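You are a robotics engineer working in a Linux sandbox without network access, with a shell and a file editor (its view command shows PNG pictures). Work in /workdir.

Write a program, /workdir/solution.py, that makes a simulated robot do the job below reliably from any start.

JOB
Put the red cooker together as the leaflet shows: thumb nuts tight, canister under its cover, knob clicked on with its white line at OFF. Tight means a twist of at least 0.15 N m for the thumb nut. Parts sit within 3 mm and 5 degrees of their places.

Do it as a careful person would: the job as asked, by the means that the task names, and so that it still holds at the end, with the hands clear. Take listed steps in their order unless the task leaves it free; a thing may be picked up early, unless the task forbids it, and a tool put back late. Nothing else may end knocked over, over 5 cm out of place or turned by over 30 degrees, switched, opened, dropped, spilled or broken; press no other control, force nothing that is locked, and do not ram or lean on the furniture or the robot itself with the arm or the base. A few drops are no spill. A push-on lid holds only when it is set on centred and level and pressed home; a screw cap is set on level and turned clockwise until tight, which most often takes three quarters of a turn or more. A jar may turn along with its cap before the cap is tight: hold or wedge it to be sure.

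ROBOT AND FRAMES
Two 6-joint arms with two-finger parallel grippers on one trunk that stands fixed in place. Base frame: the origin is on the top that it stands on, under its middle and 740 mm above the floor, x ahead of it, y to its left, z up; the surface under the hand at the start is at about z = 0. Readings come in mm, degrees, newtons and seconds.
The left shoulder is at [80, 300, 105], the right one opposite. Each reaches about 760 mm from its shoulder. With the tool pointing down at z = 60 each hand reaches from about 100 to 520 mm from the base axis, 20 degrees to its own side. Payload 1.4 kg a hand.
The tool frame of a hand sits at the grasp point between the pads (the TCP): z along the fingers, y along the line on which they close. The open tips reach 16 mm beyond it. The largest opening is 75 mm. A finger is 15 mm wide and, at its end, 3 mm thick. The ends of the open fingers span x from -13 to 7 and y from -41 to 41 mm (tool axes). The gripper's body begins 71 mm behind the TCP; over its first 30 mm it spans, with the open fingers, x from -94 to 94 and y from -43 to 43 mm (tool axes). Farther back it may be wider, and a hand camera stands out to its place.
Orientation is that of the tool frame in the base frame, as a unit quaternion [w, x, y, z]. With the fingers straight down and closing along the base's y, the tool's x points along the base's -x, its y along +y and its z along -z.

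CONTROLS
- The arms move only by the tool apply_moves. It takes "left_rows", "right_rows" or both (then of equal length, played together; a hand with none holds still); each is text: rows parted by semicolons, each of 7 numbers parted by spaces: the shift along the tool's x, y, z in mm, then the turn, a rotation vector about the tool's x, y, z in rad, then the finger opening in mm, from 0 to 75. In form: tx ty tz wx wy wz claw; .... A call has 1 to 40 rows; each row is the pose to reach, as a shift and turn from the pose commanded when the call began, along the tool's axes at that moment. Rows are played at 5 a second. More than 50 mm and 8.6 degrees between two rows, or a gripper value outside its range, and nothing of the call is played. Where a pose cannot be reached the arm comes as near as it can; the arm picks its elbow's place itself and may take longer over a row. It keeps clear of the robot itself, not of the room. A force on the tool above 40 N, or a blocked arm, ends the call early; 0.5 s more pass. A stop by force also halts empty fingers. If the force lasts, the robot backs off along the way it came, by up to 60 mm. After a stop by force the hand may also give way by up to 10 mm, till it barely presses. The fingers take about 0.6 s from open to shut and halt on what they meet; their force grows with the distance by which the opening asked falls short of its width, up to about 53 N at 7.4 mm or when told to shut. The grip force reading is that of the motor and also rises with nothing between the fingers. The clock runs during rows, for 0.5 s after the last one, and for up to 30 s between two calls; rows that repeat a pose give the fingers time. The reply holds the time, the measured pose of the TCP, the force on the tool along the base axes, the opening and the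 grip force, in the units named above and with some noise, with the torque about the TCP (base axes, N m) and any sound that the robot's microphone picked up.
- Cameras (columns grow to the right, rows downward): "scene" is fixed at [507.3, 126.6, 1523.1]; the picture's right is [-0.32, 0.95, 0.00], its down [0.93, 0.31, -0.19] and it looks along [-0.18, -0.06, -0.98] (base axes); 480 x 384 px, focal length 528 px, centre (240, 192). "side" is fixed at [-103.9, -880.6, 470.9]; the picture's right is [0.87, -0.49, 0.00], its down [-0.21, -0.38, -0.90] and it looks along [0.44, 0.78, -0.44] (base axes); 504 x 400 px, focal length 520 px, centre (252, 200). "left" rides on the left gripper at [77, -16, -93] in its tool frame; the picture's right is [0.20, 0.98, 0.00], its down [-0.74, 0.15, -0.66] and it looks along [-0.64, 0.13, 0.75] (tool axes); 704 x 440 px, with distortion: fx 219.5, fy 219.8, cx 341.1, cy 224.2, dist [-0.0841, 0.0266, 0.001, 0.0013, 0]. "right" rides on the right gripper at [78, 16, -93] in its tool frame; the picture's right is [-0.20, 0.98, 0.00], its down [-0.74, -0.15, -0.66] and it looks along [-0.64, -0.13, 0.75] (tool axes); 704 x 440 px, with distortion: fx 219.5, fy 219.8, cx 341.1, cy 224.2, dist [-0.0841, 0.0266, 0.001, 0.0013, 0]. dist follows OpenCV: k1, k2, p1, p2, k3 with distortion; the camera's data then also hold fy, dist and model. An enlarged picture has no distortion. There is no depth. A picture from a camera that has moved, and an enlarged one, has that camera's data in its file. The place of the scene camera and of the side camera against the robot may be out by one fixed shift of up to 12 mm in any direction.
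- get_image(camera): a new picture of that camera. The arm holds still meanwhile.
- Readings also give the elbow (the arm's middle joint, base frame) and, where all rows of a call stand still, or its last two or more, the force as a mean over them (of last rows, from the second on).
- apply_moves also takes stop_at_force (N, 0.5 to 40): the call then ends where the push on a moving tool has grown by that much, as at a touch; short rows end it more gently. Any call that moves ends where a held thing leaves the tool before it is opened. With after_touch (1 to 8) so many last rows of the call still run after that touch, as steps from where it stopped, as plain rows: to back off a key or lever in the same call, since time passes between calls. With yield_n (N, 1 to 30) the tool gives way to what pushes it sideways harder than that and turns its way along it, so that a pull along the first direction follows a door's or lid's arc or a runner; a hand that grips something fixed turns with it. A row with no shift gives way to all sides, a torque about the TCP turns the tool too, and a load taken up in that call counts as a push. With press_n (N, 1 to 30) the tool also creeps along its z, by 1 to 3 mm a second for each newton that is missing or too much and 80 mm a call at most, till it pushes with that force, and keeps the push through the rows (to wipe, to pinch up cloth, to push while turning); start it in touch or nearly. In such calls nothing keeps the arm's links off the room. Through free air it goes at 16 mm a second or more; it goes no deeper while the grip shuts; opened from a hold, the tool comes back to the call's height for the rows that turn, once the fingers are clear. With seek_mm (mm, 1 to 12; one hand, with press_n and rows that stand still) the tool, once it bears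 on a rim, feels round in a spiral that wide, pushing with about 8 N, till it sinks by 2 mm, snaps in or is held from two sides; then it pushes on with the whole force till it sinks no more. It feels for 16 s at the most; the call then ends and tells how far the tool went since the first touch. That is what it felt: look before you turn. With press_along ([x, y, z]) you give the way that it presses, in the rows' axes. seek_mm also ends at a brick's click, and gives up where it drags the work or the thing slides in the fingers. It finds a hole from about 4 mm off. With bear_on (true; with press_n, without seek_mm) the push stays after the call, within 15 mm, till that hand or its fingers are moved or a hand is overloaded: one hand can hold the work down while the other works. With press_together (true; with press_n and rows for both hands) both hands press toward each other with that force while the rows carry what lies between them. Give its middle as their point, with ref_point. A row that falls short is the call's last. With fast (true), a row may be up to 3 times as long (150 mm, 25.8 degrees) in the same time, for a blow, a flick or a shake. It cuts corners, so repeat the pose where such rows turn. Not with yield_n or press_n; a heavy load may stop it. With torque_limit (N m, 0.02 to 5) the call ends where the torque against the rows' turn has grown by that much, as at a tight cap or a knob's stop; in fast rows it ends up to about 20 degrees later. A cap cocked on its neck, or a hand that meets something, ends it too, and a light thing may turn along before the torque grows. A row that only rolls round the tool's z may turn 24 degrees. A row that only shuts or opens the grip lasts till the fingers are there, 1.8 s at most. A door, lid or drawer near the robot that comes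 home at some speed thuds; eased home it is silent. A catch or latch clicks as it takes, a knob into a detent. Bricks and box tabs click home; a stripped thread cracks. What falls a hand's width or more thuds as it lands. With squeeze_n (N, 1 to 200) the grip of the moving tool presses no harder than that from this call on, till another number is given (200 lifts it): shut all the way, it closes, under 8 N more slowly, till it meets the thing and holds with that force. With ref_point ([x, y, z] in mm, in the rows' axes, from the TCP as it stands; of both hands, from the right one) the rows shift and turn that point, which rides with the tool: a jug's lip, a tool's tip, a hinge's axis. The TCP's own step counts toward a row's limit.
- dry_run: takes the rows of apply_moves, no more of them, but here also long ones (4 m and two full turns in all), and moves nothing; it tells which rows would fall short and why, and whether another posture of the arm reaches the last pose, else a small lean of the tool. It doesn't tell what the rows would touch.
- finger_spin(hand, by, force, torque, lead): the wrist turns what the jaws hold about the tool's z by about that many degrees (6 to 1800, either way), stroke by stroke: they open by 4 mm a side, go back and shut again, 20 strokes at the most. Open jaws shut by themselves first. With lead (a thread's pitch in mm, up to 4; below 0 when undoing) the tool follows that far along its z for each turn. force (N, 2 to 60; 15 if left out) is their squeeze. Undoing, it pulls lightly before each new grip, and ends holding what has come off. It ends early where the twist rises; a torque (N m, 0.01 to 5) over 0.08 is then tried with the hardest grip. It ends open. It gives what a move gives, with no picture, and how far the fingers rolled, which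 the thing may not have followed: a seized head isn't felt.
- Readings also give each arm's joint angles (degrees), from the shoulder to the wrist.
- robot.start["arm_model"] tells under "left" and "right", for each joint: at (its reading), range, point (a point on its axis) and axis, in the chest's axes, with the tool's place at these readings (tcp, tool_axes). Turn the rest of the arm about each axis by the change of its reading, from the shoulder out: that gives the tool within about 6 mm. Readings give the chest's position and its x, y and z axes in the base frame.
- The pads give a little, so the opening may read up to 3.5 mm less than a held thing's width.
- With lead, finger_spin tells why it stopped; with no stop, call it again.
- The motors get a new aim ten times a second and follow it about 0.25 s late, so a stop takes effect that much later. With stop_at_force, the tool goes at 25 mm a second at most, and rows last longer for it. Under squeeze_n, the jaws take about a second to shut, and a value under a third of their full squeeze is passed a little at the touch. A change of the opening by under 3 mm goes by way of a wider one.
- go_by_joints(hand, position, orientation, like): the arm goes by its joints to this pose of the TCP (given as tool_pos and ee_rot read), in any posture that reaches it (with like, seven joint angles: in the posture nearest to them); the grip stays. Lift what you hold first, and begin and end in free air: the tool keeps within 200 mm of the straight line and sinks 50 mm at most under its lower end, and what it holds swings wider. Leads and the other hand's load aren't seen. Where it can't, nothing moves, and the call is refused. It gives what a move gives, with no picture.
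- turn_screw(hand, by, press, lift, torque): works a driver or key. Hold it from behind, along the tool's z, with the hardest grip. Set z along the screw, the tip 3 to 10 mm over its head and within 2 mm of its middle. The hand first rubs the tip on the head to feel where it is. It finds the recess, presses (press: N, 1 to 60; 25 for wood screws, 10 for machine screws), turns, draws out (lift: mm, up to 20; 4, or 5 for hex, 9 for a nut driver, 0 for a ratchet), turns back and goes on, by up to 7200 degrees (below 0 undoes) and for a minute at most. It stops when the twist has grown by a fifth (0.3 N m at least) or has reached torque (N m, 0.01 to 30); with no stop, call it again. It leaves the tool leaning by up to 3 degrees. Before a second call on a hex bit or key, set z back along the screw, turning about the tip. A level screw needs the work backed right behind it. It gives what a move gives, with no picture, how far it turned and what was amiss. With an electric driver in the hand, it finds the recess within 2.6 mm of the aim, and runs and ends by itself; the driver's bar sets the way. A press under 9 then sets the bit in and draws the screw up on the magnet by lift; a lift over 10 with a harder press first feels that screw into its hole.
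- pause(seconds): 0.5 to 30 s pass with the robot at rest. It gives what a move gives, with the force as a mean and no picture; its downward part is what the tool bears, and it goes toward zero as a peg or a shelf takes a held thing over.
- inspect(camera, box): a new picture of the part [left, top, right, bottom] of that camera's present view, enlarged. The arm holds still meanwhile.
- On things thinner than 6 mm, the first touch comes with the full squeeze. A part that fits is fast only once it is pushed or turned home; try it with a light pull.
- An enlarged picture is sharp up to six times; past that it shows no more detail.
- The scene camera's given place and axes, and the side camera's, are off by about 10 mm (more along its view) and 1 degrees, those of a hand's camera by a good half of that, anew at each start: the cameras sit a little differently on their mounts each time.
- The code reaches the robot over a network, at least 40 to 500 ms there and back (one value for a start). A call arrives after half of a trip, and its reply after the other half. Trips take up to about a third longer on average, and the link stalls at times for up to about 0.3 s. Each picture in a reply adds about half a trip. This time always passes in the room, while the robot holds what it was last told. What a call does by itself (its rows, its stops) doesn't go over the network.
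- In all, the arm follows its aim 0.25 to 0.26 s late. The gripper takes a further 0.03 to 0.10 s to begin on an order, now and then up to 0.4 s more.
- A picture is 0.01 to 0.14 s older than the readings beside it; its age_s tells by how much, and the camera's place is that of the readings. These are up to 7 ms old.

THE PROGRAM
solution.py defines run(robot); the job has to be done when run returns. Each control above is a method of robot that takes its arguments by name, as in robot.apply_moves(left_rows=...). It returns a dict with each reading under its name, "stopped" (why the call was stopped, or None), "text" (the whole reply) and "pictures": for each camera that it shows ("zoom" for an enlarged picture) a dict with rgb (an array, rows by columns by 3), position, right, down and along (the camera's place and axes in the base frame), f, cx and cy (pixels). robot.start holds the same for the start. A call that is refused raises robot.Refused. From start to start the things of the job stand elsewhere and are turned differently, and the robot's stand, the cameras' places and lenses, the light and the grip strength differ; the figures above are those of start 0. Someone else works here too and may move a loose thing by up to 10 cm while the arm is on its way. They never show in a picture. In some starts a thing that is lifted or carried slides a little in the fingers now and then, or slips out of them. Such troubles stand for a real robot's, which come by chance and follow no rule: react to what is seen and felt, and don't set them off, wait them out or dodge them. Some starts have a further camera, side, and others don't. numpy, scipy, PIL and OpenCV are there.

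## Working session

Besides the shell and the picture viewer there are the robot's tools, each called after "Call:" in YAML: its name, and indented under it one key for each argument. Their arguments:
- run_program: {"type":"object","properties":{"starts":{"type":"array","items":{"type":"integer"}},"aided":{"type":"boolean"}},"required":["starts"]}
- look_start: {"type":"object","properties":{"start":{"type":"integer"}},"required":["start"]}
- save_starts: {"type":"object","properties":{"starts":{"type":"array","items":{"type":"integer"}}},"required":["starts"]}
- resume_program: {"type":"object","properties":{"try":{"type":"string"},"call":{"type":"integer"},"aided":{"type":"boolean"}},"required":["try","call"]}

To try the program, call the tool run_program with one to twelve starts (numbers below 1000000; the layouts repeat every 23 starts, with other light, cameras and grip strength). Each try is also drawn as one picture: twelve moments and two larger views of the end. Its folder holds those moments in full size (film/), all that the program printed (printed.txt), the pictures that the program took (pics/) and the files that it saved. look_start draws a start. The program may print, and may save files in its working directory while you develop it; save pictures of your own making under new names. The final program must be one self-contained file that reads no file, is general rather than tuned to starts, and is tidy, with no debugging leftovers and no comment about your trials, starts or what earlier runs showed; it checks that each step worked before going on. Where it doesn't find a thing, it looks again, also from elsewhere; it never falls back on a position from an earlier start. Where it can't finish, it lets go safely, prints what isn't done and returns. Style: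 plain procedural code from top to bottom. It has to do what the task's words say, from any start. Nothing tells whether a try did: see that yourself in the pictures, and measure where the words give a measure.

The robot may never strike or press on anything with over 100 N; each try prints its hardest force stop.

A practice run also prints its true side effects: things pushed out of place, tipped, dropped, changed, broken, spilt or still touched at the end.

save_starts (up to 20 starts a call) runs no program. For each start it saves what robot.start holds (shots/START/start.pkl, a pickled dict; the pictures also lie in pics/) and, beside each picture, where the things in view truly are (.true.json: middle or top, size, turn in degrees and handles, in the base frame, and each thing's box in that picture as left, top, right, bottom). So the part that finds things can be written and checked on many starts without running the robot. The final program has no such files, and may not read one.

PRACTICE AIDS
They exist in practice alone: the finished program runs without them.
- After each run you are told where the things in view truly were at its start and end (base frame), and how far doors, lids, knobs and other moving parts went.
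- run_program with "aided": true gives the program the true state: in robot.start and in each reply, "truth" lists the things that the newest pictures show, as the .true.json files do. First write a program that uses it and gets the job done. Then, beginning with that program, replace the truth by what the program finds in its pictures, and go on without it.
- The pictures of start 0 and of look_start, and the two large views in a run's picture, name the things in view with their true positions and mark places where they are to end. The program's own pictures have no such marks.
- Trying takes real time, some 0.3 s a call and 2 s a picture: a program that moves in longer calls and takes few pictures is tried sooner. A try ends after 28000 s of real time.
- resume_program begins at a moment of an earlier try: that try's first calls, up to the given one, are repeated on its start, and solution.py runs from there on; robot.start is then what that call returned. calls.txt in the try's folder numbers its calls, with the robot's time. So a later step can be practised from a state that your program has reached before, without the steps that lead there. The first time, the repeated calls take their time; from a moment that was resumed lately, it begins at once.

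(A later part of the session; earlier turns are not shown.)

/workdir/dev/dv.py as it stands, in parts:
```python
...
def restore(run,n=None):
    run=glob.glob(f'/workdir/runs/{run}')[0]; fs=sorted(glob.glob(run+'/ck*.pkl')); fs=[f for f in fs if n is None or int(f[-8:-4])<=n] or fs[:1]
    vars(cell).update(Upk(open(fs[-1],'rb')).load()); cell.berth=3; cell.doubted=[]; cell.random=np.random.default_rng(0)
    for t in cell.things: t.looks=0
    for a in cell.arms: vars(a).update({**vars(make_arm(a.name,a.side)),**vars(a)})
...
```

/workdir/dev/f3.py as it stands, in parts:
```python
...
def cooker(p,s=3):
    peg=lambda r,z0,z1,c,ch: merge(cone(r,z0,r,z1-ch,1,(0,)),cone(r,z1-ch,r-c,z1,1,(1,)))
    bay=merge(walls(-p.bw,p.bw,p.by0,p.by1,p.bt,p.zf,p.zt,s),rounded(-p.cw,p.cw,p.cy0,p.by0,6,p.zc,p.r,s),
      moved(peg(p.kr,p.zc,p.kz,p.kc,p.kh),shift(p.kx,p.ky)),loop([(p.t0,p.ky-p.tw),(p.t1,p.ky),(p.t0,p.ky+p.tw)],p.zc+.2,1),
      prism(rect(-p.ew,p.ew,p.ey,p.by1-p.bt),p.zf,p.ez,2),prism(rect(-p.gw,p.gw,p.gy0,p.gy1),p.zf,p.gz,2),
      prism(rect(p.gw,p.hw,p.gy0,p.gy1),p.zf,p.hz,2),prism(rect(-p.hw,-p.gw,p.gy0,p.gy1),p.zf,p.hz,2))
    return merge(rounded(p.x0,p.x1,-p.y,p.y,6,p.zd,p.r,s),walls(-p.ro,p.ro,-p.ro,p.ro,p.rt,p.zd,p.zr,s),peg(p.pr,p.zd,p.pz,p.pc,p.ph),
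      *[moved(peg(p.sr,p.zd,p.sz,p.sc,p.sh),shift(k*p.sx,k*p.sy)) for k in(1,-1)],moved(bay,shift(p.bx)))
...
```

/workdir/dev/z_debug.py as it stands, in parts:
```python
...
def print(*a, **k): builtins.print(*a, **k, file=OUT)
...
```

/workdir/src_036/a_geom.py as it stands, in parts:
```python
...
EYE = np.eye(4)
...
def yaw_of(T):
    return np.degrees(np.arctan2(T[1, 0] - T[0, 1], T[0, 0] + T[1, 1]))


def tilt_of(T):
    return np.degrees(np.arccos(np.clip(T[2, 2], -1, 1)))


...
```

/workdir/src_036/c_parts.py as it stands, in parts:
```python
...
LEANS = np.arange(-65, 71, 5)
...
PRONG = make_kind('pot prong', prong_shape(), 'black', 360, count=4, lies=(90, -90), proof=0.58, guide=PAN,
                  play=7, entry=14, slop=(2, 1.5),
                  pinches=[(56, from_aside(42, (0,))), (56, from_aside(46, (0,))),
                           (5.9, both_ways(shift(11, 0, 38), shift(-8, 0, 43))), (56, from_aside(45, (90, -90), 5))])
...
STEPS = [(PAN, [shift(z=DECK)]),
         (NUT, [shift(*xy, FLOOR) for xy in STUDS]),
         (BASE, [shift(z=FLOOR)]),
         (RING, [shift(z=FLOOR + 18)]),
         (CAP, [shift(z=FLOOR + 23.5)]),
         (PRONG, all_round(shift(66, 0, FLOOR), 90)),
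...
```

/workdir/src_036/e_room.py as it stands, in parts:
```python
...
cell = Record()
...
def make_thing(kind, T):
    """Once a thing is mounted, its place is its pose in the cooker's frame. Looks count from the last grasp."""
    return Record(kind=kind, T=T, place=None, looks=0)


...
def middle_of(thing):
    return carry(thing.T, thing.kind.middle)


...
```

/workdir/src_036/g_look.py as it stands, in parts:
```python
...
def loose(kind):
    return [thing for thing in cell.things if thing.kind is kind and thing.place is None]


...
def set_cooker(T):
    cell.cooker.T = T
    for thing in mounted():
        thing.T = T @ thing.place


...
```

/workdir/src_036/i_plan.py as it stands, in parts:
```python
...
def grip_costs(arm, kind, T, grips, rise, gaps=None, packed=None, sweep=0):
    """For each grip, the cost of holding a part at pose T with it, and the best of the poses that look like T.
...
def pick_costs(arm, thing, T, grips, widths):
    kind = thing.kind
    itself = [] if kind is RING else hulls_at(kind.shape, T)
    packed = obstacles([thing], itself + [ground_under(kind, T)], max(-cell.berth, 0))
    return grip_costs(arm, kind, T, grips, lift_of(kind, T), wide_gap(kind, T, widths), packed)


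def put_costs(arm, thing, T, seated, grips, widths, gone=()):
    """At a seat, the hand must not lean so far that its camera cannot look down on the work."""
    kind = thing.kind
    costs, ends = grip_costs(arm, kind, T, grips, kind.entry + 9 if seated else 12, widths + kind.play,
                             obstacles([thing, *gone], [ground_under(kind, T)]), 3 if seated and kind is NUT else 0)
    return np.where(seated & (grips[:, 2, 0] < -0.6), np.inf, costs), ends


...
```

```bash
cd /workdir; cat src/d_arm.py; cat dev/z_debug.py; cat runs/037_start252/printed.txt; ls runs/038_start252 runs/037_start252
```

```text
# ---------------------------------------------------------------- the arms' kinematics and bulk

LOWEST = np.array([-148.0, -88, 14, -88, 2, -118])
HIGHEST = np.array([148.0, 118, 175, 88, 178, 118])
READY = np.array([0.0, 25, 73, 82, 90, 0])  # about here the tool's position reads truest


def links(side, q):
    """The frames of the shoulder, the elbow, the forearm's end, the wrist and the tool. Side is 1 (left) or -1."""
    shoulder = shift(60, 300 * side, 105) @ turn(2, -side * q[0]) @ shift(20) @ turn(1, q[1])
    elbow = shoulder @ shift(z=264) @ turn(1, q[2])
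    forearm = elbow @ shift(-60, 0, 245) @ turn(1, q[3])
    wrist = forearm @ shift(z=73.3) @ turn(0, -side * (q[4] - 90))
    return shoulder, elbow, forearm, wrist, wrist @ turn(2, -side * q[5]) @ shift(44, 0, 167)


def joints_for(side, T):
    """The joint angles for one tool pose or a stack of them. Beyond reach the elbow's angle leaves its range."""
    x, y, z = np.moveaxis(T[..., :3, 3] - T[..., :3, :3] @ [44, 0, 167] - [60, 300 * side, 105], -1, 0)
    bearing = np.arctan2(y, x)
    cos, sin = np.cos(bearing)[..., None], np.sin(bearing)[..., None]
    out, across = cos * T[..., 0, :3] + sin * T[..., 1, :3], cos * T[..., 1, :3] - sin * T[..., 0, :3]
    pitch = np.arctan2(out[..., 2], T[..., 2, 2]) % (2 * np.pi)
    r, h = np.hypot(x, y) - 20 - 73.3 * np.sin(pitch), z - 73.3 * np.cos(pitch)
    stretch = (r * r + h * h - 264 ** 2 - 252.24 ** 2) / (2 * 264 * 252.24)
    bend = np.arccos(np.clip(stretch, -1, 1))
    lift = np.arctan2(r, h) - np.arctan2(252.24 * np.sin(bend), 264 + 252.24 * np.cos(bend))
    elbow = bend + np.arctan2(60, 245) - np.maximum(stretch - 1, 0)
    return np.degrees(np.stack([-side * bearing, lift, elbow, pitch - lift - elbow,
                                np.pi / 2 + side * np.arcsin(np.clip(across[..., 2], -1, 1)),
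                                -side * np.arctan2(across[..., 0], across[..., 1])], -1))


def leeway(q):
    """How far each joint stays from the ends of its range."""
    return np.minimum(q - LOWEST, HIGHEST - q)


def folded(bearing):
    return np.array([bearing, -55, 138, 25, 90, 0.0])


def finger_edges(gap):
    corners = [((6.1, 0, 15.4), (6.5, 0, -12)), ((6.1, 0, 15.4), (-5.1, 0, 15.3)), ((-5.1, 0, 15.3), (-21, 0, -4.9)),
               ((6.5, 2.95, 15.4), (6.8, 7.7, -11.8)), ((6.8, 7.7, -11.8), (7.1, 19.4, -40))]
    return merge(*[line(*(np.array(pair) + [0, gap / 2, 0]) * [1, s, 1], 0.8) for pair in corners for s in (1, -1)])


def finger_hulls(gap):
    """The fingers and the gripper's body, a little oversize, as things that hide others."""
    pieces = [np.array([[x, y, z] for z, back, thick in sections for x in (back, 8) for y in (-1, thick)])
              for sections in (((17, -7, 4), (-13, -29, 9)), ((-11, -27, 9), (-60, -90, 31)))]
    return merge(*[hull((piece + [0, gap / 2, 0]) * [1, s, 1]) for piece in pieces for s in (1, -1)],
                 solid(rect(-110, 12, -gap / 2 - 34, gap / 2 + 34), -100, -55))


def beads(a, b, count):
    """Balls (x, y, z, radius) in a row."""
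    return np.linspace(a, b, count)


# The robot keeps its hands, taken as wide open, out of these balls round the arms' feet.
GUARDED = np.concatenate([beads([60, y - 74, 27, 50], [60, y + 74, 27, 50], 5) for y in (300, -300)])


def hand_balls(side, gap):
    finger = np.r_[beads([4.3, 1.6, 13.5, 2.5], [2, 4, -12, 5], 6), beads([0, 6, -23, 7], [-4, 12, -50, 13], 3),
                   beads([-3.6, 1.6, 13.5, 2.5], [-32, 6, -28, 7], 9), beads([-44, 9, -38, 10], [-95, 11, -56, 13], 5),
                   beads([-5, 13, -63, 15], [-65, 13, -63, 15], 3)]
    finger[:, 1] += gap / 2
    body = [[x, y, -82, 24] for x in (-15, -44, -73) for y in (-22, 22)]
    return np.r_[finger, finger * [1, -1, 1, 1], body, beads([-44, 0, -110, 38], [-44, 0, -190, 38], 3),
                 beads([10, -5 * side, -116, 16], [82, -16 * side, -99, 25], 3)]


def placed_balls(T, balls):
    return np.c_[carry(T, balls[:, :3]), balls[:, 3]]


def arm_balls(side, q, hand):
    """Balls that cover the foot and the upper arm, the forearm, and the hand."""
    shoulder, elbow, forearm, _, tool = links(side, q)
    return (np.r_[beads([60, 300 * side, 20, 42], [60, 300 * side, 60, 42], 2),
                  placed_balls(shoulder, np.r_[[[4, 0, 0, 62]], beads([0, 0, 40, 37], [0, 0, 264, 37], 7)])],
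            np.r_[placed_balls(elbow, beads([-50, 0, 0, 45], [-60, 0, 245, 40], 6)),
                  placed_balls(forearm, np.array([[-68.0, 0, 66, 48]]))],
            placed_balls(tool, hand))


def wrapped(balls):
    """A convex hull round some balls."""
    out = unit(np.delete(np.indices((3, 3, 3)).reshape(3, -1).T - 1.0, 13, 0))
    return model(hulls=[np.c_[out, -(out @ balls[:, :3].T + balls[:, 3]).max(1)]])


def bundle(hulls):
    """Convex hulls packed for clearance."""
    return np.concatenate(hulls), np.cumsum([0] + [len(h) for h in hulls[:-1]])


def clearance(balls, packed):
    planes, firsts = packed
    return (np.maximum.reduceat(planes[:, :3] @ balls[:, :3].T + planes[:, 3:], firsts) - balls[:, 3]).min()


def separation(a, b):
    return (norm(a[:, None, :3] - b[:, :3]) - a[:, 3:] - b[:, 3]).min()


# ================= dev harness
import pickle, os, io, time, json, traceback, glob
np.set_printoptions(precision=2, suppress=True, linewidth=200)
KN = {'red cooker': COOKER, 'drip pan': PAN, 'thumb nut': NUT, 'burner base': BASE, 'flame ring': RING, 'burner cap': CAP, 'pot prong': PRONG,
      'control knob': KNOB, 'blue gas canister': CANISTER, 'canister cover': COVER}
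KINDS_ = {k.name: k for k in KN.values()}
DEV = Record(log=[], n=0, truth=[], t0=time.time(), ck={}, overlay=True, quiet=False)
def tpose(t):
    k = KN[t['name']]; x, y, z = t['centre']
    if k is COOKER: return shift(x, y) @ turn(2, t['yaw']) @ shift(-46.3)
    return shift(x, y, z) @ turn(2, t['yaw']) @ shift(*-k.middle)
class Pk(pickle.Pickler):
    def persistent_id(self, o):
        if isinstance(o, Record) and hasattr(o, 'paint') and KINDS_.get(o.name) is o: return o.name
        if isinstance(o, Spy): return 'robot'
class Upk(pickle.Unpickler):
    def persistent_load(self, i): return KINDS_.get(i)
import builtins
OUT = io.StringIO()
def print(*a, **k): builtins.print(*a, **k, file=OUT)
def say(*a): print('[%d]' % DEV.n, *a)
class Spy:
    def __init__(s, r): s.r = r; s.start = r.start; s.Refused = r.Refused; s.keep('start', {}, r.start)
    def keep(s, name, kw, r):
        d = {k: v for k, v in r.items() if k != 'pictures'}
        d['pictures'] = {c: {k: v for k, v in p.items() if k != 'rgb'} for c, p in r.get('pictures', {}).items()}
        if r.get('truth'):
            DEV.truth = r['truth']
        DEV.log.append((DEV.n, name, kw, d, [(a.aim.copy(), a.sag.copy()) for a in getattr(cell, 'arms', [])]))
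        if name != 'start':
            odd = [l for l in r.get('text', '').split('\n') if l and not l.startswith(('time_s', 'left_', 'right_', 'chest', 'left joints', 'right joints', 'stops so far'))]
            if (odd or r.get('stopped')) and name != 'inspect': say('!!', name, r.get('stopped'), ' / '.join(odd)[:300])
    def __getattr__(s, name):
        def f(**kw):
            DEV.n += 1; assert time.time() - DEV.t0 < 4600, 'too slow'
            try: r = getattr(s.r, name)(**kw)
            except s.Refused as e:
                say('REFUSED', name, e); DEV.log.append((DEV.n, name, kw, dict(refused=str(e)), [])); raise
            s.keep(name, kw, r); return r
        return f
def tw(T): return to_twist(T) * [1, 1, 1, 57.3, 57.3, 57.3]
_sight = sight
def sight(view, m, guesses, reach, trust, behind=(), keep=5):
    fit = _sight(view, m, guesses, reach, trust, behind, keep)
    who = traceback.extract_stack()[-2].name
    if not DEV.quiet: say('  %s %.2f d' % (who, fit.score), fit.T[:3, 3] - guesses[0][:3, 3], 'a', tw(inv(guesses[0]) @ fit.T)[3:], 'sd', np.sqrt(np.diag(np.linalg.inv(fit.firmness + trust)))[:3])
    DEV.log.append((DEV.n, 'fit', who, dict(score=fit.score, seen=fit.seen, px=visible_edges(view, m, fit.seen, blockers_in(view, behind)).pixels.astype(np.float32)), []))
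    return fit
def traced(name):
    f = globals()[name]
    def g(*a, **k):
        if name == 'plan_step':
            b = io.BytesIO(); Pk(b).dump(vars(cell)); open('ck%04d.pkl' % DEV.n, 'wb').write(b.getvalue())
        r = f(*a, **k)
        if name == 'plan_step' and r.cost < 1e9:
            say('PLAN %s %s cost %.1f' % (a[0].name, r.arm.name, r.cost), 'from', r.start[:3, 3], 'tilt %.0f' % tilt_of(r.start), 'to', r.end[:3, 3], 'seated', r.seated, 'lean %.0f' % np.degrees(np.arcsin(-r.grip[2, 0])), 'w', r.width, 't=%.0f cpu=%.0f' % (time.time() - DEV.t0, time.process_time()))
        if name == 'adjust': say('adjust', cell.cooker.T[:2, 3], '%.1f' % yaw_of(cell.cooker.T), *[np.r_[x.offsets, x.drift].round(1) for x in cell.arms], tw(inv(cell.given_scene) @ cell.scene))
        if name == 'set_gap' and not DEV.quiet: say('  gap', a[1], '->', finger_gap(a[0]), cell.reply[a[0].name + '_grasp_force'])
        if name == 'sink': say('  sink left %.1f' % r, cell.reply[a[0].name + '_force'], (tool(a[0]) - a[1])[:2, 3])
        if name == 'swoop': say('  swoop', tw(inv(a[1]) @ tool(a[0])))
        if name == 'off_seat' and r[0] < 25: say('  off_seat', r, tw(inv(cell.cooker.T @ a[2]) @ a[1]), [(t['centre'], t['yaw'], t['tilt']) for t in DEV.truth if KN.get(t['name']) is a[0] and norm(t['centre'] - a[1][:3, 3]) < 40])
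        if name == 'review': say('REVIEW', a[1].kind.name, middle_of(a[1]), tilt_of(a[1].T), any(t is a[1] for t in cell.things))
        if name == 'edge_over': say('  edge_over', (tool(a[0]) - a[1])[:3, 3])
        if name == 'stroke_range': say('  strokes', r)
        if name == 'twist_on' and DEV.ck.get('tw') != DEV.n: DEV.ck['tw'] = DEV.n; print('%.2f' % r, end=' ')
        if name in ('insert', 'set_down'):
            say('TRUE', [(t['centre'], t['yaw'], t['tilt'], {k: v for k, v in t.items() if k not in ('name', 'centre', 'yaw', 'tilt', 'size', 'foot_top_z')}) for t in DEV.truth if KN.get(t['name']) is a[0].thing.kind or t['name'] == 'red cooker'])
        return r
    globals()[name] = g
for _n in ('plan_step', 'adjust', 'set_gap', 'insert', 'set_down', 'sink', 'swoop', 'off_seat', 'stroke_range', 'twist_on', 'review', 'edge_over'): traced(_n)
_search = search
def search(arm, kinds, on_cooker=False):
    n = len(cell.things); _search(arm, kinds, on_cooker)
    def err(th):
        ts = [t for t in DEV.truth if KN.get(t['name']) is th.kind]
        if not ts: return '?'
        t = min(ts, key=lambda t: norm(t['centre'] - middle_of(th)))
        return '%.0f' % norm(t['centre'] - middle_of(th)) + ('/y%.0f' % wrap(yaw_of(th.T) - t['yaw'], th.kind.period) if th.kind.period > ROUND else '') + ('/t%.0f:%.0f' % (tilt_of(th.T), t['tilt']) if max(t['tilt'], tilt_of(th.T)) > 4 else '')
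    say('SEARCH', arm and arm.name, ' '.join(t.kind.name.split()[-1] + ' ' + err(t) for t in cell.things[n:]), '| missing', [k.name for k in kinds if missing(k)])
class Setback(Exception):
    def __init__(s, text): say('SETBACK', text); super().__init__(text); DEV.ck['sb'] = DEV.ck.get('sb', 0) + 1; assert DEV.ck['sb'] < 11, 'too many setbacks'
_run = run
def run(robot):
    try:
        if RESUME:
            DEV.n = RESUME[1]
            vars(cell).update(Upk(open('/workdir/runs/%s/ck%04d.pkl' % tuple(RESUME), 'rb')).load()); cell.robot = Spy(robot)
            cell.berth = 3; cell.doubted = []; cell.random = np.random.default_rng(0)
            for t in cell.things: t.looks = 0
            for a in cell.arms: vars(a).update({**vars(make_arm(a.name, a.side)), **vars(a)})
            globals().update(wake=lambda r: None, get_bearings=lambda: None, take_stock=lambda: None)
            if 'experiment' in globals(): return experiment()
        _run(Spy(robot))
    except Exception:
        print(traceback.format_exc())
    finally:
        say('END t=%.0f cpu=%.0f' % (time.time() - DEV.t0, time.process_time()))
        open('dev.txt', 'w').write(OUT.getvalue())
        pickle.dump(DEV.log, open('log.pkl', 'wb'))
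Setback: the thumb nut does not lie as it seemed to.
Setback: no hand can bring the pot prong to its place.
Setback: no hand can bring the pot prong to its place.
Setback: no hand can bring the pot prong to its place.
Setback: no hand can bring the pot prong to its place.
Setback: no hand can bring the pot prong to its place.
Setback: no hand can bring the pot prong to its place.
Setback: no hand can bring the pot prong to its place.
Setback: no hand can bring the pot prong to its place.
Setback: no hand can bring the pot prong to its place.
Setback: no hand can bring the pot prong to its place.
Setback: no hand can bring the pot prong to its place.
Setback: no hand can bring the pot prong to its place.
Setback: no hand can bring the pot prong to its place.
Setback: no hand can bring the pot prong to its place.
Setback: no hand can bring the pot prong to its place.
Setback: no hand can bring the pot prong to its place.
Setback: no hand can bring the pot prong to its place.
Setback: no hand can bring the pot prong to its place.
Setback: no hand can bring the pot prong to its place.
Setback: no hand can bring the pot prong to its place.
Not fitted: pot prong, control knob, gas canister, canister cover.
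runs/037_start252:
calls.txt
film
film.png
pics
printed.txt
solution.py

runs/038_start252:
calls.txt
ck0105.pkl
dev.txt
film
film.png
log.pkl
pics
printed.txt
solution.py
```

```bash
cd /workdir/dev; grep -n "adjust\|SEARCH\|PLAN" ../runs/038_start252/dev.txt | cut -c1-260; cat > p66.py <<'E'
from dv import *
restore('038_start252',105)
print('cooker',cell.cooker.T[:2,3],yaw_of(cell.cooker.T),'foot',cell.foot,'middle',cell.middle)
for a in cell.arms: print(a.name,a.offsets,a.drift,a.parked[0])
for t in cell.things: print(t.kind.name,middle_of(t).round(),round(yaw_of(t.T)),round(tilt_of(t.T)))
for kind,seats in STEPS:
    if kind is PRONG: break
    L=loose(kind)
    for i,s in enumerate(seats):
        th=L[i] if i<len(L) else make_thing(kind,EYE)
        if i>=len(L): cell.things.append(th)
        th.place=s
set_cooker(cell.cooker.T)
for s in seats:
    T=cell.cooker.T@s; th=make_thing(PRONG,T)
    print('seat',middle_of(th).round(),round(yaw_of(T)))
    for arm in cell.arms:
        c0=grip_costs(arm,PRONG,T,PRONG.grips,0)[0]; c1=grip_costs(arm,PRONG,T,PRONG.grips,PRONG.entry+9)[0]
        c2=put_costs(arm,th,T,True,PRONG.grips,PRONG.widths,loose(PRONG))[0]
        print('  ',arm.name,np.flatnonzero(np.isfinite(c0)),np.flatnonzero(np.isfinite(c1)),np.flatnonzero(np.isfinite(c2)),c2.min().round(1))
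for th in loose(PRONG):
    print('prong',middle_of(th).round())
    for arm in cell.arms:
        c=pick_costs(arm,th,th.T,PRONG.grips,PRONG.widths)[0]; print('  ',arm.name,np.flatnonzero(np.isfinite(c)),c.min().round(1))
print(LEANS,len(PRONG.grips))
E
python3 p66.py; grep -n "PRONG" -B3 -A12 ../src/c_parts.py | head -120
```

```text
2:[6] SEARCH None cooker 91/y180 | missing []
20:[37] adjust [388.56 189.9 ] 89.9 [-0.  0.  0. -0.  0.  0. -0. -0.  0.] [ 0.4 -0.5  0.3 -1.4  2.2 -2.3 -5.4  5.3 -7.2] [ 3.16 -5.69 27.44  0.77  0.29  0.08]
35:[37] adjust [389.43 188.43] 90.1 [ 0.  0. -0.  0.  0. -0. -0.  0. -0.] [ 0.3 -0.4  0.1 -0.8  1.9 -2.5 -4.   5.5 -5.7] [ 3.92 -5.51 27.35  0.74  0.34 -0.13]
50:[37] adjust [389.41 188.42] 90.1 [-0.  0.  0.  0. -0. -0. -0. -0.  0.] [ 0.3 -0.4  0.1 -0.8  1.9 -2.5 -4.   5.5 -5.8] [ 3.89 -5.51 27.35  0.74  0.34 -0.12]
67:[63] adjust [389.24 189.02] 90.1 [-0.1 -0.7  0.6  4.4  0.2 -1.5 20.9 -2.8 -0.3] [ 0.3 -0.4  0.1 -0.9  1.9 -2.5 -4.3  6.  -5.7] [ 3.73 -5.58 27.43  0.75  0.32 -0.09]
82:[63] adjust [389.34 188.91] 90.1 [-0.2 -0.7  0.7  4.3  0.2 -1.6 21.2 -3.1 -0.2] [ 0.2 -0.4  0.1 -0.9  1.9 -2.5 -4.4  6.  -5.7] [ 3.71 -5.59 27.44  0.75  0.33 -0.06]
97:[63] adjust [388.65 189.07] 90.1 [-0.2 -1.   0.8  4.6 -0.1 -1.6 23.1 -2.5 -2. ] [ 0.3 -0.4  0.1 -0.9  1.9 -2.5 -4.6  5.9 -5.7] [ 3.66 -5.5  27.25  0.73  0.31 -0.11]
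156:[99] SEARCH None pan 8/y0 cover 22/y-0 canister 15/y0 nut 14 nut 18 prong 13/y-0 prong 12/y0 prong 11/y1 prong 416/y-90 knob 14/y0 | missing ['flame ring', 'burner cap', 'burner base']
160:[105] SEARCH None ring 10 cap 14 base 7 | missing []
161:[105] PLAN flame ring left cost 0.0 from [132.75 544.41   3.95] tilt 0 to [383.16 189.24  81.  ] seated True lean 10 w 58 t=398 cpu=106
cooker [383.16 189.24] 90.39570400358865 foot 509.6354302466618 middle 141.00221597860053
left [-0.2  -1.    0.77  4.63 -0.13 -1.57] [23.13 -2.48 -1.99] -45.0
right [ 0.29 -0.4   0.11 -0.88  1.9  -2.51] [-4.63  5.85 -5.65] -45.0
cooker [378. 237.  47.] 90 0
drip pan [435. 529.  11.] 16 0
canister cover [ 444. -192.    1.] 90 0
gas canister [442. -90.  25.] -90 0
thumb nut [ 433. -297.   12.] 4 0
thumb nut [ 446. -370.   12.] -6 0
pot prong [ 275. -217.   28.] 180 0
pot prong [ 275. -171.   29.] -180 0
pot prong [ 275. -125.   29.] -179 0
pot prong [687. -96.  30.] 90 0
control knob [ 271. -324.   14.] 17 0
flame ring [133. 544.  11.] -11 0
burner cap [227. 638.  11.] -7 0
burner base [139. 430.  16.] -7 0
seat [383. 255.  89.] 90
   left [ 39  40  41  42  43  44  45  46  47  48  49  50  51  52  53  54  55  95  96  97  98  99 100 101 102 103 104 105 106 107 108 109 110 111 112 113 114 115 116 117 118 119 120 121 122 123 124 125 126
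 127 128 129 130 131 132 143 144 145 146 147 148 149 150 151 152 153 154 155 156 157 158 159 160 161 162 163 168 169 170 171 172 173 174 175 176 177 178 179 180 181 182 183 184 185 186 187 200 201
 202 203 204 205 206 207 208 209 210 211 212 213 214 215 216 217 218 219 220 252 253 254 255 256 257 258 259 260 261] [ 40  41  42  43  44  45  46  47  48  49  50  51  52  53  54  55  96  97  98  99 100 101 102 103 104 105 106 107 108 109 110 111 113 114 115 116 117 118 119 120 121 122 123 124 125 126 127 128 129
 130 131 132 145 146 147 148 149 150 151 152 153 154 155 156 157 158 159 160 161 162 163 168 169 170 171 172 173 174 175 176 177 178 179 180 181 182 183 184 185 186 187 202 203 204 205 206 207 208
 209 210 211 212 213 214 215 216 217 218 219 220 252 253 254 255 256 257 258 259 260 261] [ 40  41  42  43  44  45  46  47  48  96  97  98  99 100 101 102 103 104 114 115 116 117 118 119 120 121 122 123 124 125 126 127 128 129 130 131 132 147 148 149 150 151 152 153 154 155 156 157 158
 159 160 168 169 170 171 172 173 174 175 176 177 178 179 180 181 182 183 184 185 186 187 202 203 204 205 206 207 208 209 210 211 212 213 214 215 216 252 253 254] 0.0
   right [136 137 138 139 192 193 194 195] [137 138 139 192 193 194 195] [] inf
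seat [317. 189.  89.] -180
   left [  6   7   8   9  10  11  12  13  14  15  16  17  18  19  20  21  22  23  24  25  26  28  29  30  31  32  33  34  35  36  37  38  39  40  41  42  63  64  65  66  67  68  69  70  71  72  73  74  75
  76  77  78  79  80  81  82  84  85  86  87  88  89  90  91  92  93  94  95  96  97  98 149 150 151 152 153 154 155 156 157 158 159 160 161 162 163 164 165 166 167 206 207 208 209 210 211 212 213
 214 215 216 217 218 219 220 221 222 223 249 250 251 280 281 282 283 284 285 286 287 288 325 326 327 328 329 330 331 332 333 334 335] [  8   9  10  11  12  13  14  15  16  17  18  19  20  21  22  23  24  25  26  28  29  30  31  32  33  34  35  36  37  38  39  40  41  42  65  66  67  68  69  70  71  72  73  74  75  76  77  78  79
  80  81  82  84  85  86  87  88  89  90  91  92  93  94  95  96  97  98 150 151 152 153 154 155 156 157 158 159 160 161 162 163 164 165 166 167 207 208 209 210 211 212 213 214 215 216 217 218 219
 220 221 222 223 251 280 281 282 283 284 285 286 287 288 325 326 327 328 329 330 331 332 333 334 335] [  8   9  10  11  12  13  14  15  16  17  18  19  20  33  34  35  36  37  38  39  40  41  42  65  66  67  68  69  70  71  72  73  74  75  76  89  90  91  92  93  94  95  96  97  98 150 151 152 153
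 154 155 156 157 158 159 160 207 208 209 210 211 212 213 214 215 216 251 280 281 282 330 331 332 333 334 335] 0.0
   right [ 48  49  50  51  52  53  54  55 104 105 106 107 108 109 110 111 112 113 114 115 116 117 118 119 163 164 165 166 167 168 169 170 171 172 173 174 219 220 221 222 223 253 254 255 256 257 258 259 260
 261] [ 48  49  50  51  52  53  54  55 104 105 106 107 108 109 110 111 112 113 114 115 116 117 118 164 165 166 167 168 169 170 171 172 173 220 221 222 223 254 255 256 257 258 259 260 261] [ 48 104 115 116 117 118 169 170 171 172 173 254] 1.2
seat [384. 123.  89.] -90
   left [ 11  12  13  14  15  16  17  18  19  20  21  22  23  24  25  26  27  68  69  70  71  72  73  74  75  76  77  78  79  80  81  82  83 122 123 124 125 126 127 128 129 130 131 132 133 134 135 136 137
 138 139 140 141 142 143 144 145 146 147 148 149 150 151 178 179 180 181 182 183 184 185 186 187 188 189 190 191 192 193 194 195 196 197 198 199 200 201 202 203 204 205 206 207 208 209 280 281 282
 283 284 285 286 287 288 289] [ 12  13  14  15  16  17  18  19  20  21  22  23  24  25  26  27  69  70  71  72  73  74  75  76  77  78  79  80  81  82  83 123 124 125 126 127 128 129 130 131 132 133 134 135 136 137 138 139 140
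 141 142 143 144 145 146 147 148 149 150 151 179 180 181 182 183 184 185 186 187 188 189 190 191 192 193 194 195 196 197 198 199 200 201 202 203 204 205 206 207 208 209 280 281 282 283 284 285 286
 287 288 289] [ 12  13  14  15  16  17  18  19  20  69  70  71  72  73  74  75  76 123 124 125 126 127 128 129 130 131 132 147 148 149 150 151 179 180 181 182 183 184 185 186 187 188 202 203 204 205 206 207 208
 209 280 281 282] 0.0
   right [ 20  21  22  23  24  25  26  27  76  77  78  79  80  81  82  83 159 160 161 162 163 164 165 166 167 215 216 217 218 219 220 221 222 223 282 283 284 285 286 287 288 289] [ 21  22  23  24  25  26  27  77  78  79  80  81  82  83 159 160 161 162 163 164 165 166 167 216 217 218 219 220 221 222 223 283 284 285 286 287 288 289] [159 160 216] 0.4
seat [449. 190.  89.] 0
   left [  0   1   2   3   4   5   6   7   8   9  10  11  12  13  14  15  16  17  37  38  39  40  41  42  43  44  45  46  47  48  49  50  51  52  53  54  55  56  57  58  59  60  61  62  63  64  65  66  67
  68  69  70  71  72  73  94  95  96  97  98  99 100 101 102 103 104 105 106 107 108 109 110 111 125 126 127 128 129 130 131 132 133 134 135 136 137 138 139 181 182 183 184 185 186 187 188 189 190
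 191 192 193 194 195 241 242 243 244 245 246 247 248 249 250 251 252 253 254 255 256 257 258 259 260 261] [  0   1   2   3   4   5   6   7   8   9  10  11  12  13  14  15  39  40  41  42  43  44  45  46  47  48  49  50  51  52  53  54  55  56  57  58  59  60  61  62  63  64  65  66  67  68  69  70  71
  96  97  98  99 100 101 102 103 104 105 106 107 108 109 110 111 126 127 128 129 130 131 132 133 134 135 136 137 138 139 181 182 183 184 185 186 187 188 189 190 191 192 193 194 195 241 242 243 244
 245 246 247 248 249 250 251 252 253 254 255 256 257 258 259 260 261] [  5   6   7   8   9  10  11  12  13  14  15  39  40  41  42  43  44  45  46  47  48  61  62  63  64  65  66  67  68  69  70  71  96  97  98  99 100 101 102 103 104 126 127 128 129 130 131 132 181
 182 183 184 185 186 187 188 246 247 248 249 250 251 252 253 254] 0.0
   right [ 24  25  26  27  80  81  82  83 138 139 194 195 286 287 288 289] [ 25  26  27  81  82  83 138 139 194 195 286 287 288 289] [] inf
prong [ 275. -217.   28.]
   left [ 18  19  20  21  22  23  24  25  74  75  76  77  78  79  80  81 280 281 282 283 284 285 286 287] 0.1
   right [  4   5   6   7   8   9  10  11  12  13  14  15  16  35  36  37  38  39  40  41  42  43  44  45  46  47  48  49  50  51  60  61  62  63  64  65  66  67  68  69  70  71  72  90  91  92  93  94  95
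  96  97  98  99 100 101 102 103 104 105 106 107 108 148 149 150 151 152 153 154 155 156 157 158 159 160 161 162 163 205 206 207 208 209 210 211 212 213 214 215 216 217 218 219 220 221 246 247 248
 249 250 251 252 253 254 255 256 257 258 331 332 333 334 335] 0.0
prong [ 275. -171.   29.]
   left [ 16  17  18  19  20  21  22  23  24  25  73  74  75  76  77  78  79  80  81 120 121 122 123 124 157 158 159 160 174 175 176 177 178 179 214 215 216 217 218 280 281 282 283 284 285 286 287] 0.0
   right [  3   4   5   6   7   8   9  10  11  12  13  34  35  36  37  38  39  40  41  42  43  44  45  46  47  48  49  50  51  59  60  61  62  63  64  65  66  67  68  69  91  92  93  94  95  96  97  98  99
 100 101 102 103 104 105 106 107 148 149 150 151 152 153 154 155 156 157 158 159 160 161 162 163 164 165 205 206 207 208 209 210 211 212 213 214 215 216 217 218 219 220 221 245 246 247 248 249 250
 251 252 253 254 255 256 257 333 334 335] 0.0
prong [ 275. -125.   29.]
   left [ 14  15  16  17  18  19  20  21  22  23  24  25  71  72  73  74  75  76  77  78  79  80  81 118 119 120 121 122 123 124 125 126 127 153 154 155 156 157 158 159 160 161 162 163 164 165 172 173 174
 175 176 177 178 179 180 181 182 210 211 212 213 214 215 216 217 218 219 220 221 280 281 282 283 284 285 286 287] 0.0
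   right [  6   7   8   9  10  36  37  38  39  40  41  42  43  44  45  46  47  48  49  50  51  52  53  62  63  64  65  66  92  93  94  95  96  97  98  99 100 101 102 103 104 105 106 107 108 109 116 117 149
 150 151 152 153 154 155 156 157 158 159 160 161 162 163 164 165 205 206 207 208 209 210 211 212 213 214 215 216 217 218 219 220 221 246 247 248 249 250 251 252 253 254 255 256 257 258 259 334 335] 0.0
prong [687. -96.  30.]
   left [] inf
   right [] inf
[-65 -60 -55 -50 -45 -40 -35 -30 -25 -20 -15 -10  -5   0   5  10  15  20  25  30  35  40  45  50  55  60  65  70] 336
139-                 pinches=[(58, [shift(z=10.5)]), (12, both_ways(shift(0, 23, 10.5)))])
140-CAP = make_kind('burner cap', cap_shape(), 'black', ROUND, guide=RING, play=12, entry=9,
141-                pinches=[(58, [shift(z=14.5)])])
142:PRONG = make_kind('pot prong', prong_shape(), 'black', 360, count=4, lies=(90, -90), proof=0.58, guide=PAN,
143-                  play=7, entry=14, slop=(2, 1.5),
144-                  pinches=[(56, from_aside(42, (0,))), (56, from_aside(46, (0,))),
145-                           (5.9, both_ways(shift(11, 0, 38), shift(-8, 0, 43))), (56, from_aside(45, (90, -90), 5))])
146-KNOB = make_kind('control knob', knob_shape(), 'black', 360, lies=(110, -110, 180), proof=0.52, guide=COOKER,
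147-                 play=14, entry=10, tip=40, slop=(1.2, 1.2), proud=5,
148-                 pinches=[(11.6, both_ways(shift(z=20))), (35.8, from_aside(20, (0,))),
149-                          (35.8, from_aside(17, (90, -90)))])
150-CANISTER = make_kind('gas canister', canister_shape(), 'blue', 360, guide=COOKER, play=5, entry=25, peek=67,
151-                     pinches=[(50, both_ways(*[shift(0, y, z) @ ACROSS for y in ys]))
152-                              for ys, z in (([8], -3), ([-20, 36], -3), ([8, -20, 36], 2))])
153-COVER = make_kind('canister cover', cover_shape(), 'red', 180, guide=COOKER, play=14, entry=6, slop=(2, 2),
154-                  pinches=[(55.6, [shift(z=18)]), (11.6, [shift(z=18) @ ACROSS])])
--
159-         (BASE, [shift(z=FLOOR)]),
160-         (RING, [shift(z=FLOOR + 18)]),
161-         (CAP, [shift(z=FLOOR + 23.5)]),
162:         (PRONG, all_round(shift(66, 0, FLOOR), 90)),
163-         (KNOB, [SPINDLE @ shift(z=72.8)]),
164-         (CANISTER, [BAY @ shift(0, -0.2, 41)]),
165-         (COVER, [BAY @ shift(z=66)])]
```

```bash
cd /workdir; cat src/h_survey.py; sed -n 140,162p runs/038_start252/dev.txt | cut -c1-200
```

```text
# ---------------------------------------------------------------- finding the parts

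PITCH = 3.0
PLAN = np.stack(np.meshgrid(np.arange(10, 760, PITCH), np.arange(-750, 900, PITCH), 12, indexing='ij'), -1)[:, :, 0]
PARTS = [PAN, COVER, CANISTER, RING, NUT, CAP, PRONG, KNOB, BASE]
SCOUTING = [np.array([bearing, *bend, 90, roll]) for bend, roll in
            (((-25, 95, 82), 0.0), ((15, 45, 82), 0.0), ((-5, 95, 82), 110.0), ((-5, 95, 82), -110.0))
            for bearing in (-60, 0, 60)]


def plan_index(points):
    index = ((points[:, :2] - PLAN[0, 0, :2]) / PITCH).round().astype(int)
    return tuple(np.clip(index, 0, np.array(PLAN.shape[:2]) - 1).T)


def blurred(layer, mm):
    return cv2.GaussianBlur(layer.astype(np.float32), (0, 0), mm / PITCH)


def table_colour(rgb):
    grey = rgb[np.ptp(rgb, axis=-1) < 0.25 * rgb.max(-1)]
    return np.percentile(grey, 60, axis=0) + 1 if len(grey) else np.full(3, 170.0)


def plan_view(view):
    """The picture laid onto the table's plan, in shares of the table's colour, and where the plan is in plain sight."""
    seen = carry(inv(view.T), PLAN)
    pixels = project(view, seen)
    rgb = cv2.remap(view.rgb, pixels.astype(np.float32), None, cv2.INTER_LINEAR, borderMode=cv2.BORDER_REPLICATE)
    shown = (pixels > 0).all(-1) & (pixels < view.size).all(-1) & (norm(seen) < 2 * view.T[2, 3])
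    shown[shown] = ~hidden(view.screens, seen[shown], np.zeros(3))
    if cell.cooker:
        shown &= abs(PLAN[..., 1] - cell.middle) < 620
        shown[shown] = ~hidden(merge(leaflet(), footings()).hulls, PLAN[shown] - [0, 0, 8], view.T[:3, 3])
    return rgb / table_colour(rgb[shown]), shown


def painted(rgb, paint):
    """How surely each pixel has this paint, from 0 to 1."""
    r, g, b = np.moveaxis(rgb + 0.02, -1, 0)
    brightest, darkest = np.max([r, g, b], 0), np.min([r, g, b], 0)
    grey = darkest / brightest - 0.7
    excess = {'red': np.minimum(r - g, 2 * (r - 2 * g + b)) / r - 0.08,
              'brass': np.minimum(g - b, 2 * (2 * g - r - b)) / g - 0.1,
              'blue': (b - r) / b - 0.18,
              'black': np.minimum(0.85 - brightest, 2 * grey) * 0.6,
              'steel': np.minimum(brightest - 0.5, grey)}[paint]
    return np.clip(excess / 0.15, 0, 1).astype(np.float32)


def clues(rgb, shown, kind):
    """Points of the plan where a patch has a part's paint and size, the likeliest first."""
    layer = painted(rgb, kind.paint)
    if kind.paint == 'steel':
        light = rgb.mean(-1)
        layer = np.minimum(10 * abs(blurred(light, 2) - blurred(light, 5)), 1) * cv2.erode(layer, np.ones((3, 3)))
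    if kind.radius < 50:
        stripes = [cv2.morphologyEx(cv2.dilate(layer, np.ones(thick)), cv2.MORPH_OPEN, np.ones(long))
                   for thick, long in (((1, 3), (35, 1)), ((3, 1), (1, 35)))]
        patches = cv2.morphologyEx(layer, cv2.MORPH_OPEN, cv2.getStructuringElement(cv2.MORPH_ELLIPSE, (27, 27)))
        layer = np.maximum(layer - np.maximum(patches, 0.8 * np.max(stripes, 0)), 0)
    heat = blurred(layer * shown, (0.28 if kind is PRONG else 0.45) * kind.radius)
    peaks = (heat >= cv2.dilate(heat, np.ones((9, 9)))) & (heat > 0.06)
    return PLAN[peaks][np.argsort(-heat[peaks])]


def paint_share(view, kind, T):
    outline = cv2.convexHull(project(view, carry(inv(view.T) @ T, kind.corners)).astype(np.int32))
    inside = cv2.fillConvexPoly(np.zeros(view.rgb.shape[:2], np.uint8), outline, 1) > 0
    return painted(view.rgb[inside] / table_colour(view.rgb[~inside]), kind.paint).sum() / max(inside.sum(), 1)


def identify(arm, kind, clue):
    """Fit a part in each way it can lie to an enlarged picture of the clue. Gives score and pose of the best proven."""
    eye = eye_of(arm)[:3, 3]

    def on_ray(point, z):
        return eye + (point - eye) * (z - eye[2]) / (point[2] - eye[2])

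    ground = FLOOR if over_cooker(on_ray(clue, 75)) else 0 if kind is COOKER else BOARD / 2
    view = snap(arm, clue[None], 1.3 * kind.radius + 15)
    reach, found = 0.3 * kind.radius + 9, []
    for rest in kind.rests:
        m = moved(showing(kind, rest), rest)
        start = shift(*on_ray(clue, ground + m.points[:, 2].mean())[:2], ground)
        yaws = np.arange(0, kind.period if tilt_of(rest) < 1 else 360, 15 if kind.radius < 35 else 7.5)
        lean = 8 if kind.radius < 35 else 1.5
        trust = stiffness((reach, reach, reach / 3), (lean, lean, 10))
        fit = sight(view, m, [start @ turn(2, a) for a in yaws], reach, trust, keep=6)
        T = shift(*on_ray(fit.T[:3, 3], np.clip(fit.T[2, 3], ground - 4, ground + 8))) @ turn(2, yaw_of(fit.T)) @ rest
        if kind is PAN:
            T = T @ inv(fit.T) @ by_holes(view, fit.T)
        screened = hidden(view.screens, carry(inv(view.T) @ T, kind.shape.points), np.zeros(3)).mean()
        if screened < 0.5 and paint_share(view, kind, T) > 0.25:
            score = fit.score - 0.05 * (tilt_of(rest) > 1) - 0.12 * (screened > 0.25 and kind.radius < 50)
            found.append(((score - kind.proof) * fit.length, score, T))
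    return max(found, key=lambda f: f[0], default=(0.0, 0.0, EYE))[1:]


def missing(kind):
    return kind.count - sum(thing.kind is kind for thing in cell.things)


def search(arm, kinds, on_cooker=False):
    """Look over all that a camera shows for the things that are missing, and note where the table is bare."""
    view = whole_view(arm)
    rgb, shown = plan_view(view)
    light = blurred(rgb.mean(-1), 4)
    cell.bare |= shown & (np.hypot(*np.gradient(light)) < 0.02) & (painted(rgb, 'steel') > 0.5) & (light > 0.65)

    def strike_off(thing):
        outline = wrapped(placed_balls(thing.T, np.c_[thing.kind.corners, np.full(len(thing.kind.corners), 5)]))
        shown[shown] = ~hidden(outline.hulls, PLAN[shown] - [0, 0, 6], view.T[:3, 3])

    for thing in cell.things:
        if not (on_cooker and (thing.kind is COOKER or thing.kind is PAN and thing.place is not None)):
            strike_off(thing)
    for kind in filter(missing, kinds):
        for clue in clues(rgb, shown, kind)[:3 if kind.radius > 50 else 7 + missing(kind)]:
            doubted = not arm and any(t.kind is kind and norm((middle_of(t) - clue)[:2]) < 15 for t in cell.doubted)
            if missing(kind) and shown[plan_index(clue[None])][0] and not doubted:
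                score, T = identify(arm, kind, clue)
                if score > kind.proof and all(norm(middle_of(t) - carry(T, kind.middle)) > 20 for t in cell.things):
                    cell.things.append(make_thing(kind, T))
                    strike_off(cell.things[-1])


def in_shade(arm, q, points):
    """Which points an arm in this posture hides from the scene camera, or nearly."""
    limbs = merge(*map(wrapped, body_at(arm, q, arm.open_hand)))
    return hidden(hulls_at(limbs, EYE, 15), points, cell.scene[:3, 3])


def make_way(arm, points):
    """Move an arm so that it hides as few of the points as may be, without crossing the other."""
    hand, packed = bulk(arm), obstacles()

    def free(q):
        T = pose_at(arm, q)
        apart = arm.side * (T - tool(other(arm)))[1, 3]
        return 170 < T[2, 3] < 420 and apart > 150 and min(room(arm, q, hand, packed)) > 35

    postures = list(filter(free, cell.random.uniform([-95, -45, 30, 20, 90, 0], [80, 55, 130, 82, 90, 0], (2000, 6))))
    if postures:
        travel(arm, min(postures, key=lambda q: in_shade(arm, q, points).sum()), 40)


def clear_view(points):
    """Have an arm make way if it hides many of the points."""
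    for arm in cell.arms:
        if in_shade(arm, arm.read, points).mean() > 0.35:
            make_way(arm, points)


def find_cooker():
    """Look for the cooker with the arms folded in several ways, and kept from hiding the middle of the table."""
    cell.things, cell.cooker, cell.middle, cell.foot = [], None, 0.0, 500.0
    ahead = PLAN[(abs(PLAN[..., :2] - [340, 50]) < [190, 250]).all(-1)][::53] + 40 * UP
    for bearing in 0, 40, -20:
        for arm in cell.arms:
            park(arm, [bearing])
        clear_view(ahead)
        search(None, [COOKER])
        if cell.things:
            cell.cooker, cell.middle = cell.things[0], middle_of(cell.things[0])[1]
            cell.foot = np.clip(carry(cell.cooker.T, COOKER.corners)[:, 0].max() + 15, 500, 530)
            return
    raise Setback('the cooker is not to be seen')


def cooker_picture(border):
    """The scene camera's picture of the cooker, with the arms out of the way."""
    park_both()
    clear_view(carry(cell.cooker.T, COOKER.shape.points[::10]))
    return snap(None, carry(cell.cooker.T, COOKER.corners), border)


def find_leaflet():
    corners = np.array([(0, -210, 1), (193, -210, 265), (193, 210, 265), (0, 210, 1)])
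    card = merge(*[line(a, b, 6) for a, b in zip(corners, np.roll(corners, 1, 0))])
    fit = sight(whole_view(None), card, [shift(530, cell.middle)], 70, stiffness((50, 50, 1), 0.2))
    if fit.score > 0.35:
        cell.middle = fit.T[1, 3]


def follow_cooker():
    """See with the scene camera whether the cooker has been moved."""
    view, m = cooker_picture(60), assembly()
    trust = stiffness((100, 100, 1), (0.5, 0.5, 10))
    still = sight(view, m, [cell.cooker.T], 3, trust, keep=1)
    gone = sight(view, m, [cell.cooker.T @ turn(2, a) for a in range(-20, 21, 2)], 110, trust)
    fit = gone if gone.score > still.score + 0.03 else still
    ways = carry(fit.T, COOKER.corners) - carry(cell.cooker.T, COOKER.corners)
    if fit.score > 0.35 and norm(ways[:, :2]).max() > 5:
        set_cooker(fit.T)


def review(arm, thing):
    """Work out anew, with a hand's camera, how a loose thing lies. Forget it if it is not there."""
    score, T = identify(arm, thing.kind, middle_of(thing))
    thing.looks += 1
    if score > thing.kind.proof and thing.looks < 4:
        thing.T = T
    else:
        forget(thing)
        cell.doubted.append(thing)


def examine(thing):
    """Take the nearer hand's camera to a loose thing and review it."""
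    arm = cell.arms[int(middle_of(thing)[1] < 0)]
    for q in cell.random.permutation(lookouts(arm, carry(thing.T, thing.kind.corners), 3))[:1]:
        park(other(arm))
        travel(arm, q, 40)
        review(arm, thing)


def survey(kinds, closely=True):
    """Find the missing parts of these kinds: with the scene camera while the arms make way, then with the hands'."""
    follow_cooker()
    search(None, kinds)
    if mounted():
        search(None, kinds, on_cooker=True)
    unseen = PLAN[::6, ::6].reshape(-1, 3)
    for _ in range(3):
        if any(map(missing, kinds)):
            unseen = unseen[np.any([in_shade(arm, arm.read, unseen) for arm in cell.arms], 0)]
            for arm in cell.arms:
                make_way(arm, unseen)
            search(None, kinds)
    for postures in (SCOUTING[:6], SCOUTING[6:]) if closely else ():
        for arm in cell.arms:
            for q in postures + cell.random.uniform(-1, 1, (6, 6)) * [15, 3, 3, 0, 5, 5]:
                if not all(map(loose, kinds)) and min(room(arm, q, bulk(arm), obstacles(), alone=True)) > 20:
                    park(other(arm))
                    travel(arm, q, 40)
                    search(arm, kinds, on_cooker=True)
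    cell.doubted = []
[89]   identify 0.18 d [24.29  4.95  2.35] a [ 0.07 -0.01  1.  ] sd [4.6  4.47 6.4 ]
[90]   identify 0.61 d [ 0.81 -6.1   0.27] a [-0.08 -0.29 89.99] sd [0.7  4.72 6.55]
[90]   identify 0.45 d [33.45 -2.47  2.55] a [  -0.12    0.58 -179.51] sd [4.65 0.23 6.6 ]
[90]   identify 0.44 d [31.51 -4.49  2.47] a [ 0.37 -0.27 90.47] sd [0.24 4.6  6.52]
[91]   identify 0.69 d [ 3.72 -6.51 -3.38] a [-1.13 -2.25 17.13] sd [0.89 1.23 4.59]
[91]   identify 0.45 d [ 2.33 -5.36  0.61] a [14.25  2.88 47.05] sd [0.94 3.17 4.7 ]
[91]   identify 0.45 d [ 2.55 -5.67  0.43] a [  -3.38   16.58 -131.81] sd [0.97 3.15 4.73]
[91]   identify 0.57 d [-1.3  -2.4  -0.53] a [-3.04 -3.03 38.2 ] sd [1.16 1.8  5.26]
[92]   identify 0.10 d [  3.37 -16.49   0.12] a [ 0.04  2.04 -0.03] sd [1.74 1.75 5.79]
[93]   identify 0.06 d [-11.85 -15.65  -0.02] a [-1.96 -1.82  0.03] sd [3.1  1.92 5.63]
[94]   identify 0.10 d [  4.77 -24.2   -0.53] a [ 3.73 -1.84 -0.  ] sd [2.15 0.88 5.32]
[95]   identify 0.08 d [15.02  1.    0.73] a [-5.4  -1.85 -0.02] sd [2.02 3.28 5.66]
[96]   identify 0.20 d [25.3  -6.12  1.43] a [ 2.81 -2.3   0.8 ] sd [1.68 1.8  5.57]
[97]   identify 0.17 d [-3.21  9.52 -0.23] a [-3.14  0.75  0.03] sd [2.12 0.59 4.88]
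[98]   identify 0.16 d [ 4.2  10.94 -1.47] a [-4.04  3.58 -0.33] sd [2.26 0.66 4.97]
[99]   identify 0.12 d [ 7.25 20.87  0.29] a [-3.21 -3.1   0.02] sd [1.36 2.65 5.77]
[99] SEARCH None pan 8/y0 cover 22/y-0 canister 15/y0 nut 14 nut 18 prong 13/y-0 prong 12/y0 prong 11/y1 prong 416/y-90 knob 14/y0 | missing ['flame ring', 'burner cap', 'burner base']
[103]   identify 0.62 d [ 5.57 12.87 -0.05] a [  0.87   0.38 -11.12] sd [0.57 3.26 5.82]
[104]   identify 0.69 d [ 0.91 -0.35 -0.5 ] a [-1.    0.42 -7.33] sd [1.2  4.03 5.79]
[105]   identify 0.66 d [-1.76 12.36 -0.04] a [ 0.18  0.27 -7.21] sd [0.91 2.73 5.72]
[105] SEARCH None ring 10 cap 14 base 7 | missing []
[105] PLAN flame ring left cost 0.0 from [132.75 544.41   3.95] tilt 0 to [383.16 189.24  81.  ] seated True lean 10 w 58 t=398 cpu=106
[108]   look_at 0.89 d [-0.78  3.94 -2.31] a [ 0.81 -0.    0.  ] sd [0.21 0.09 0.28]
```

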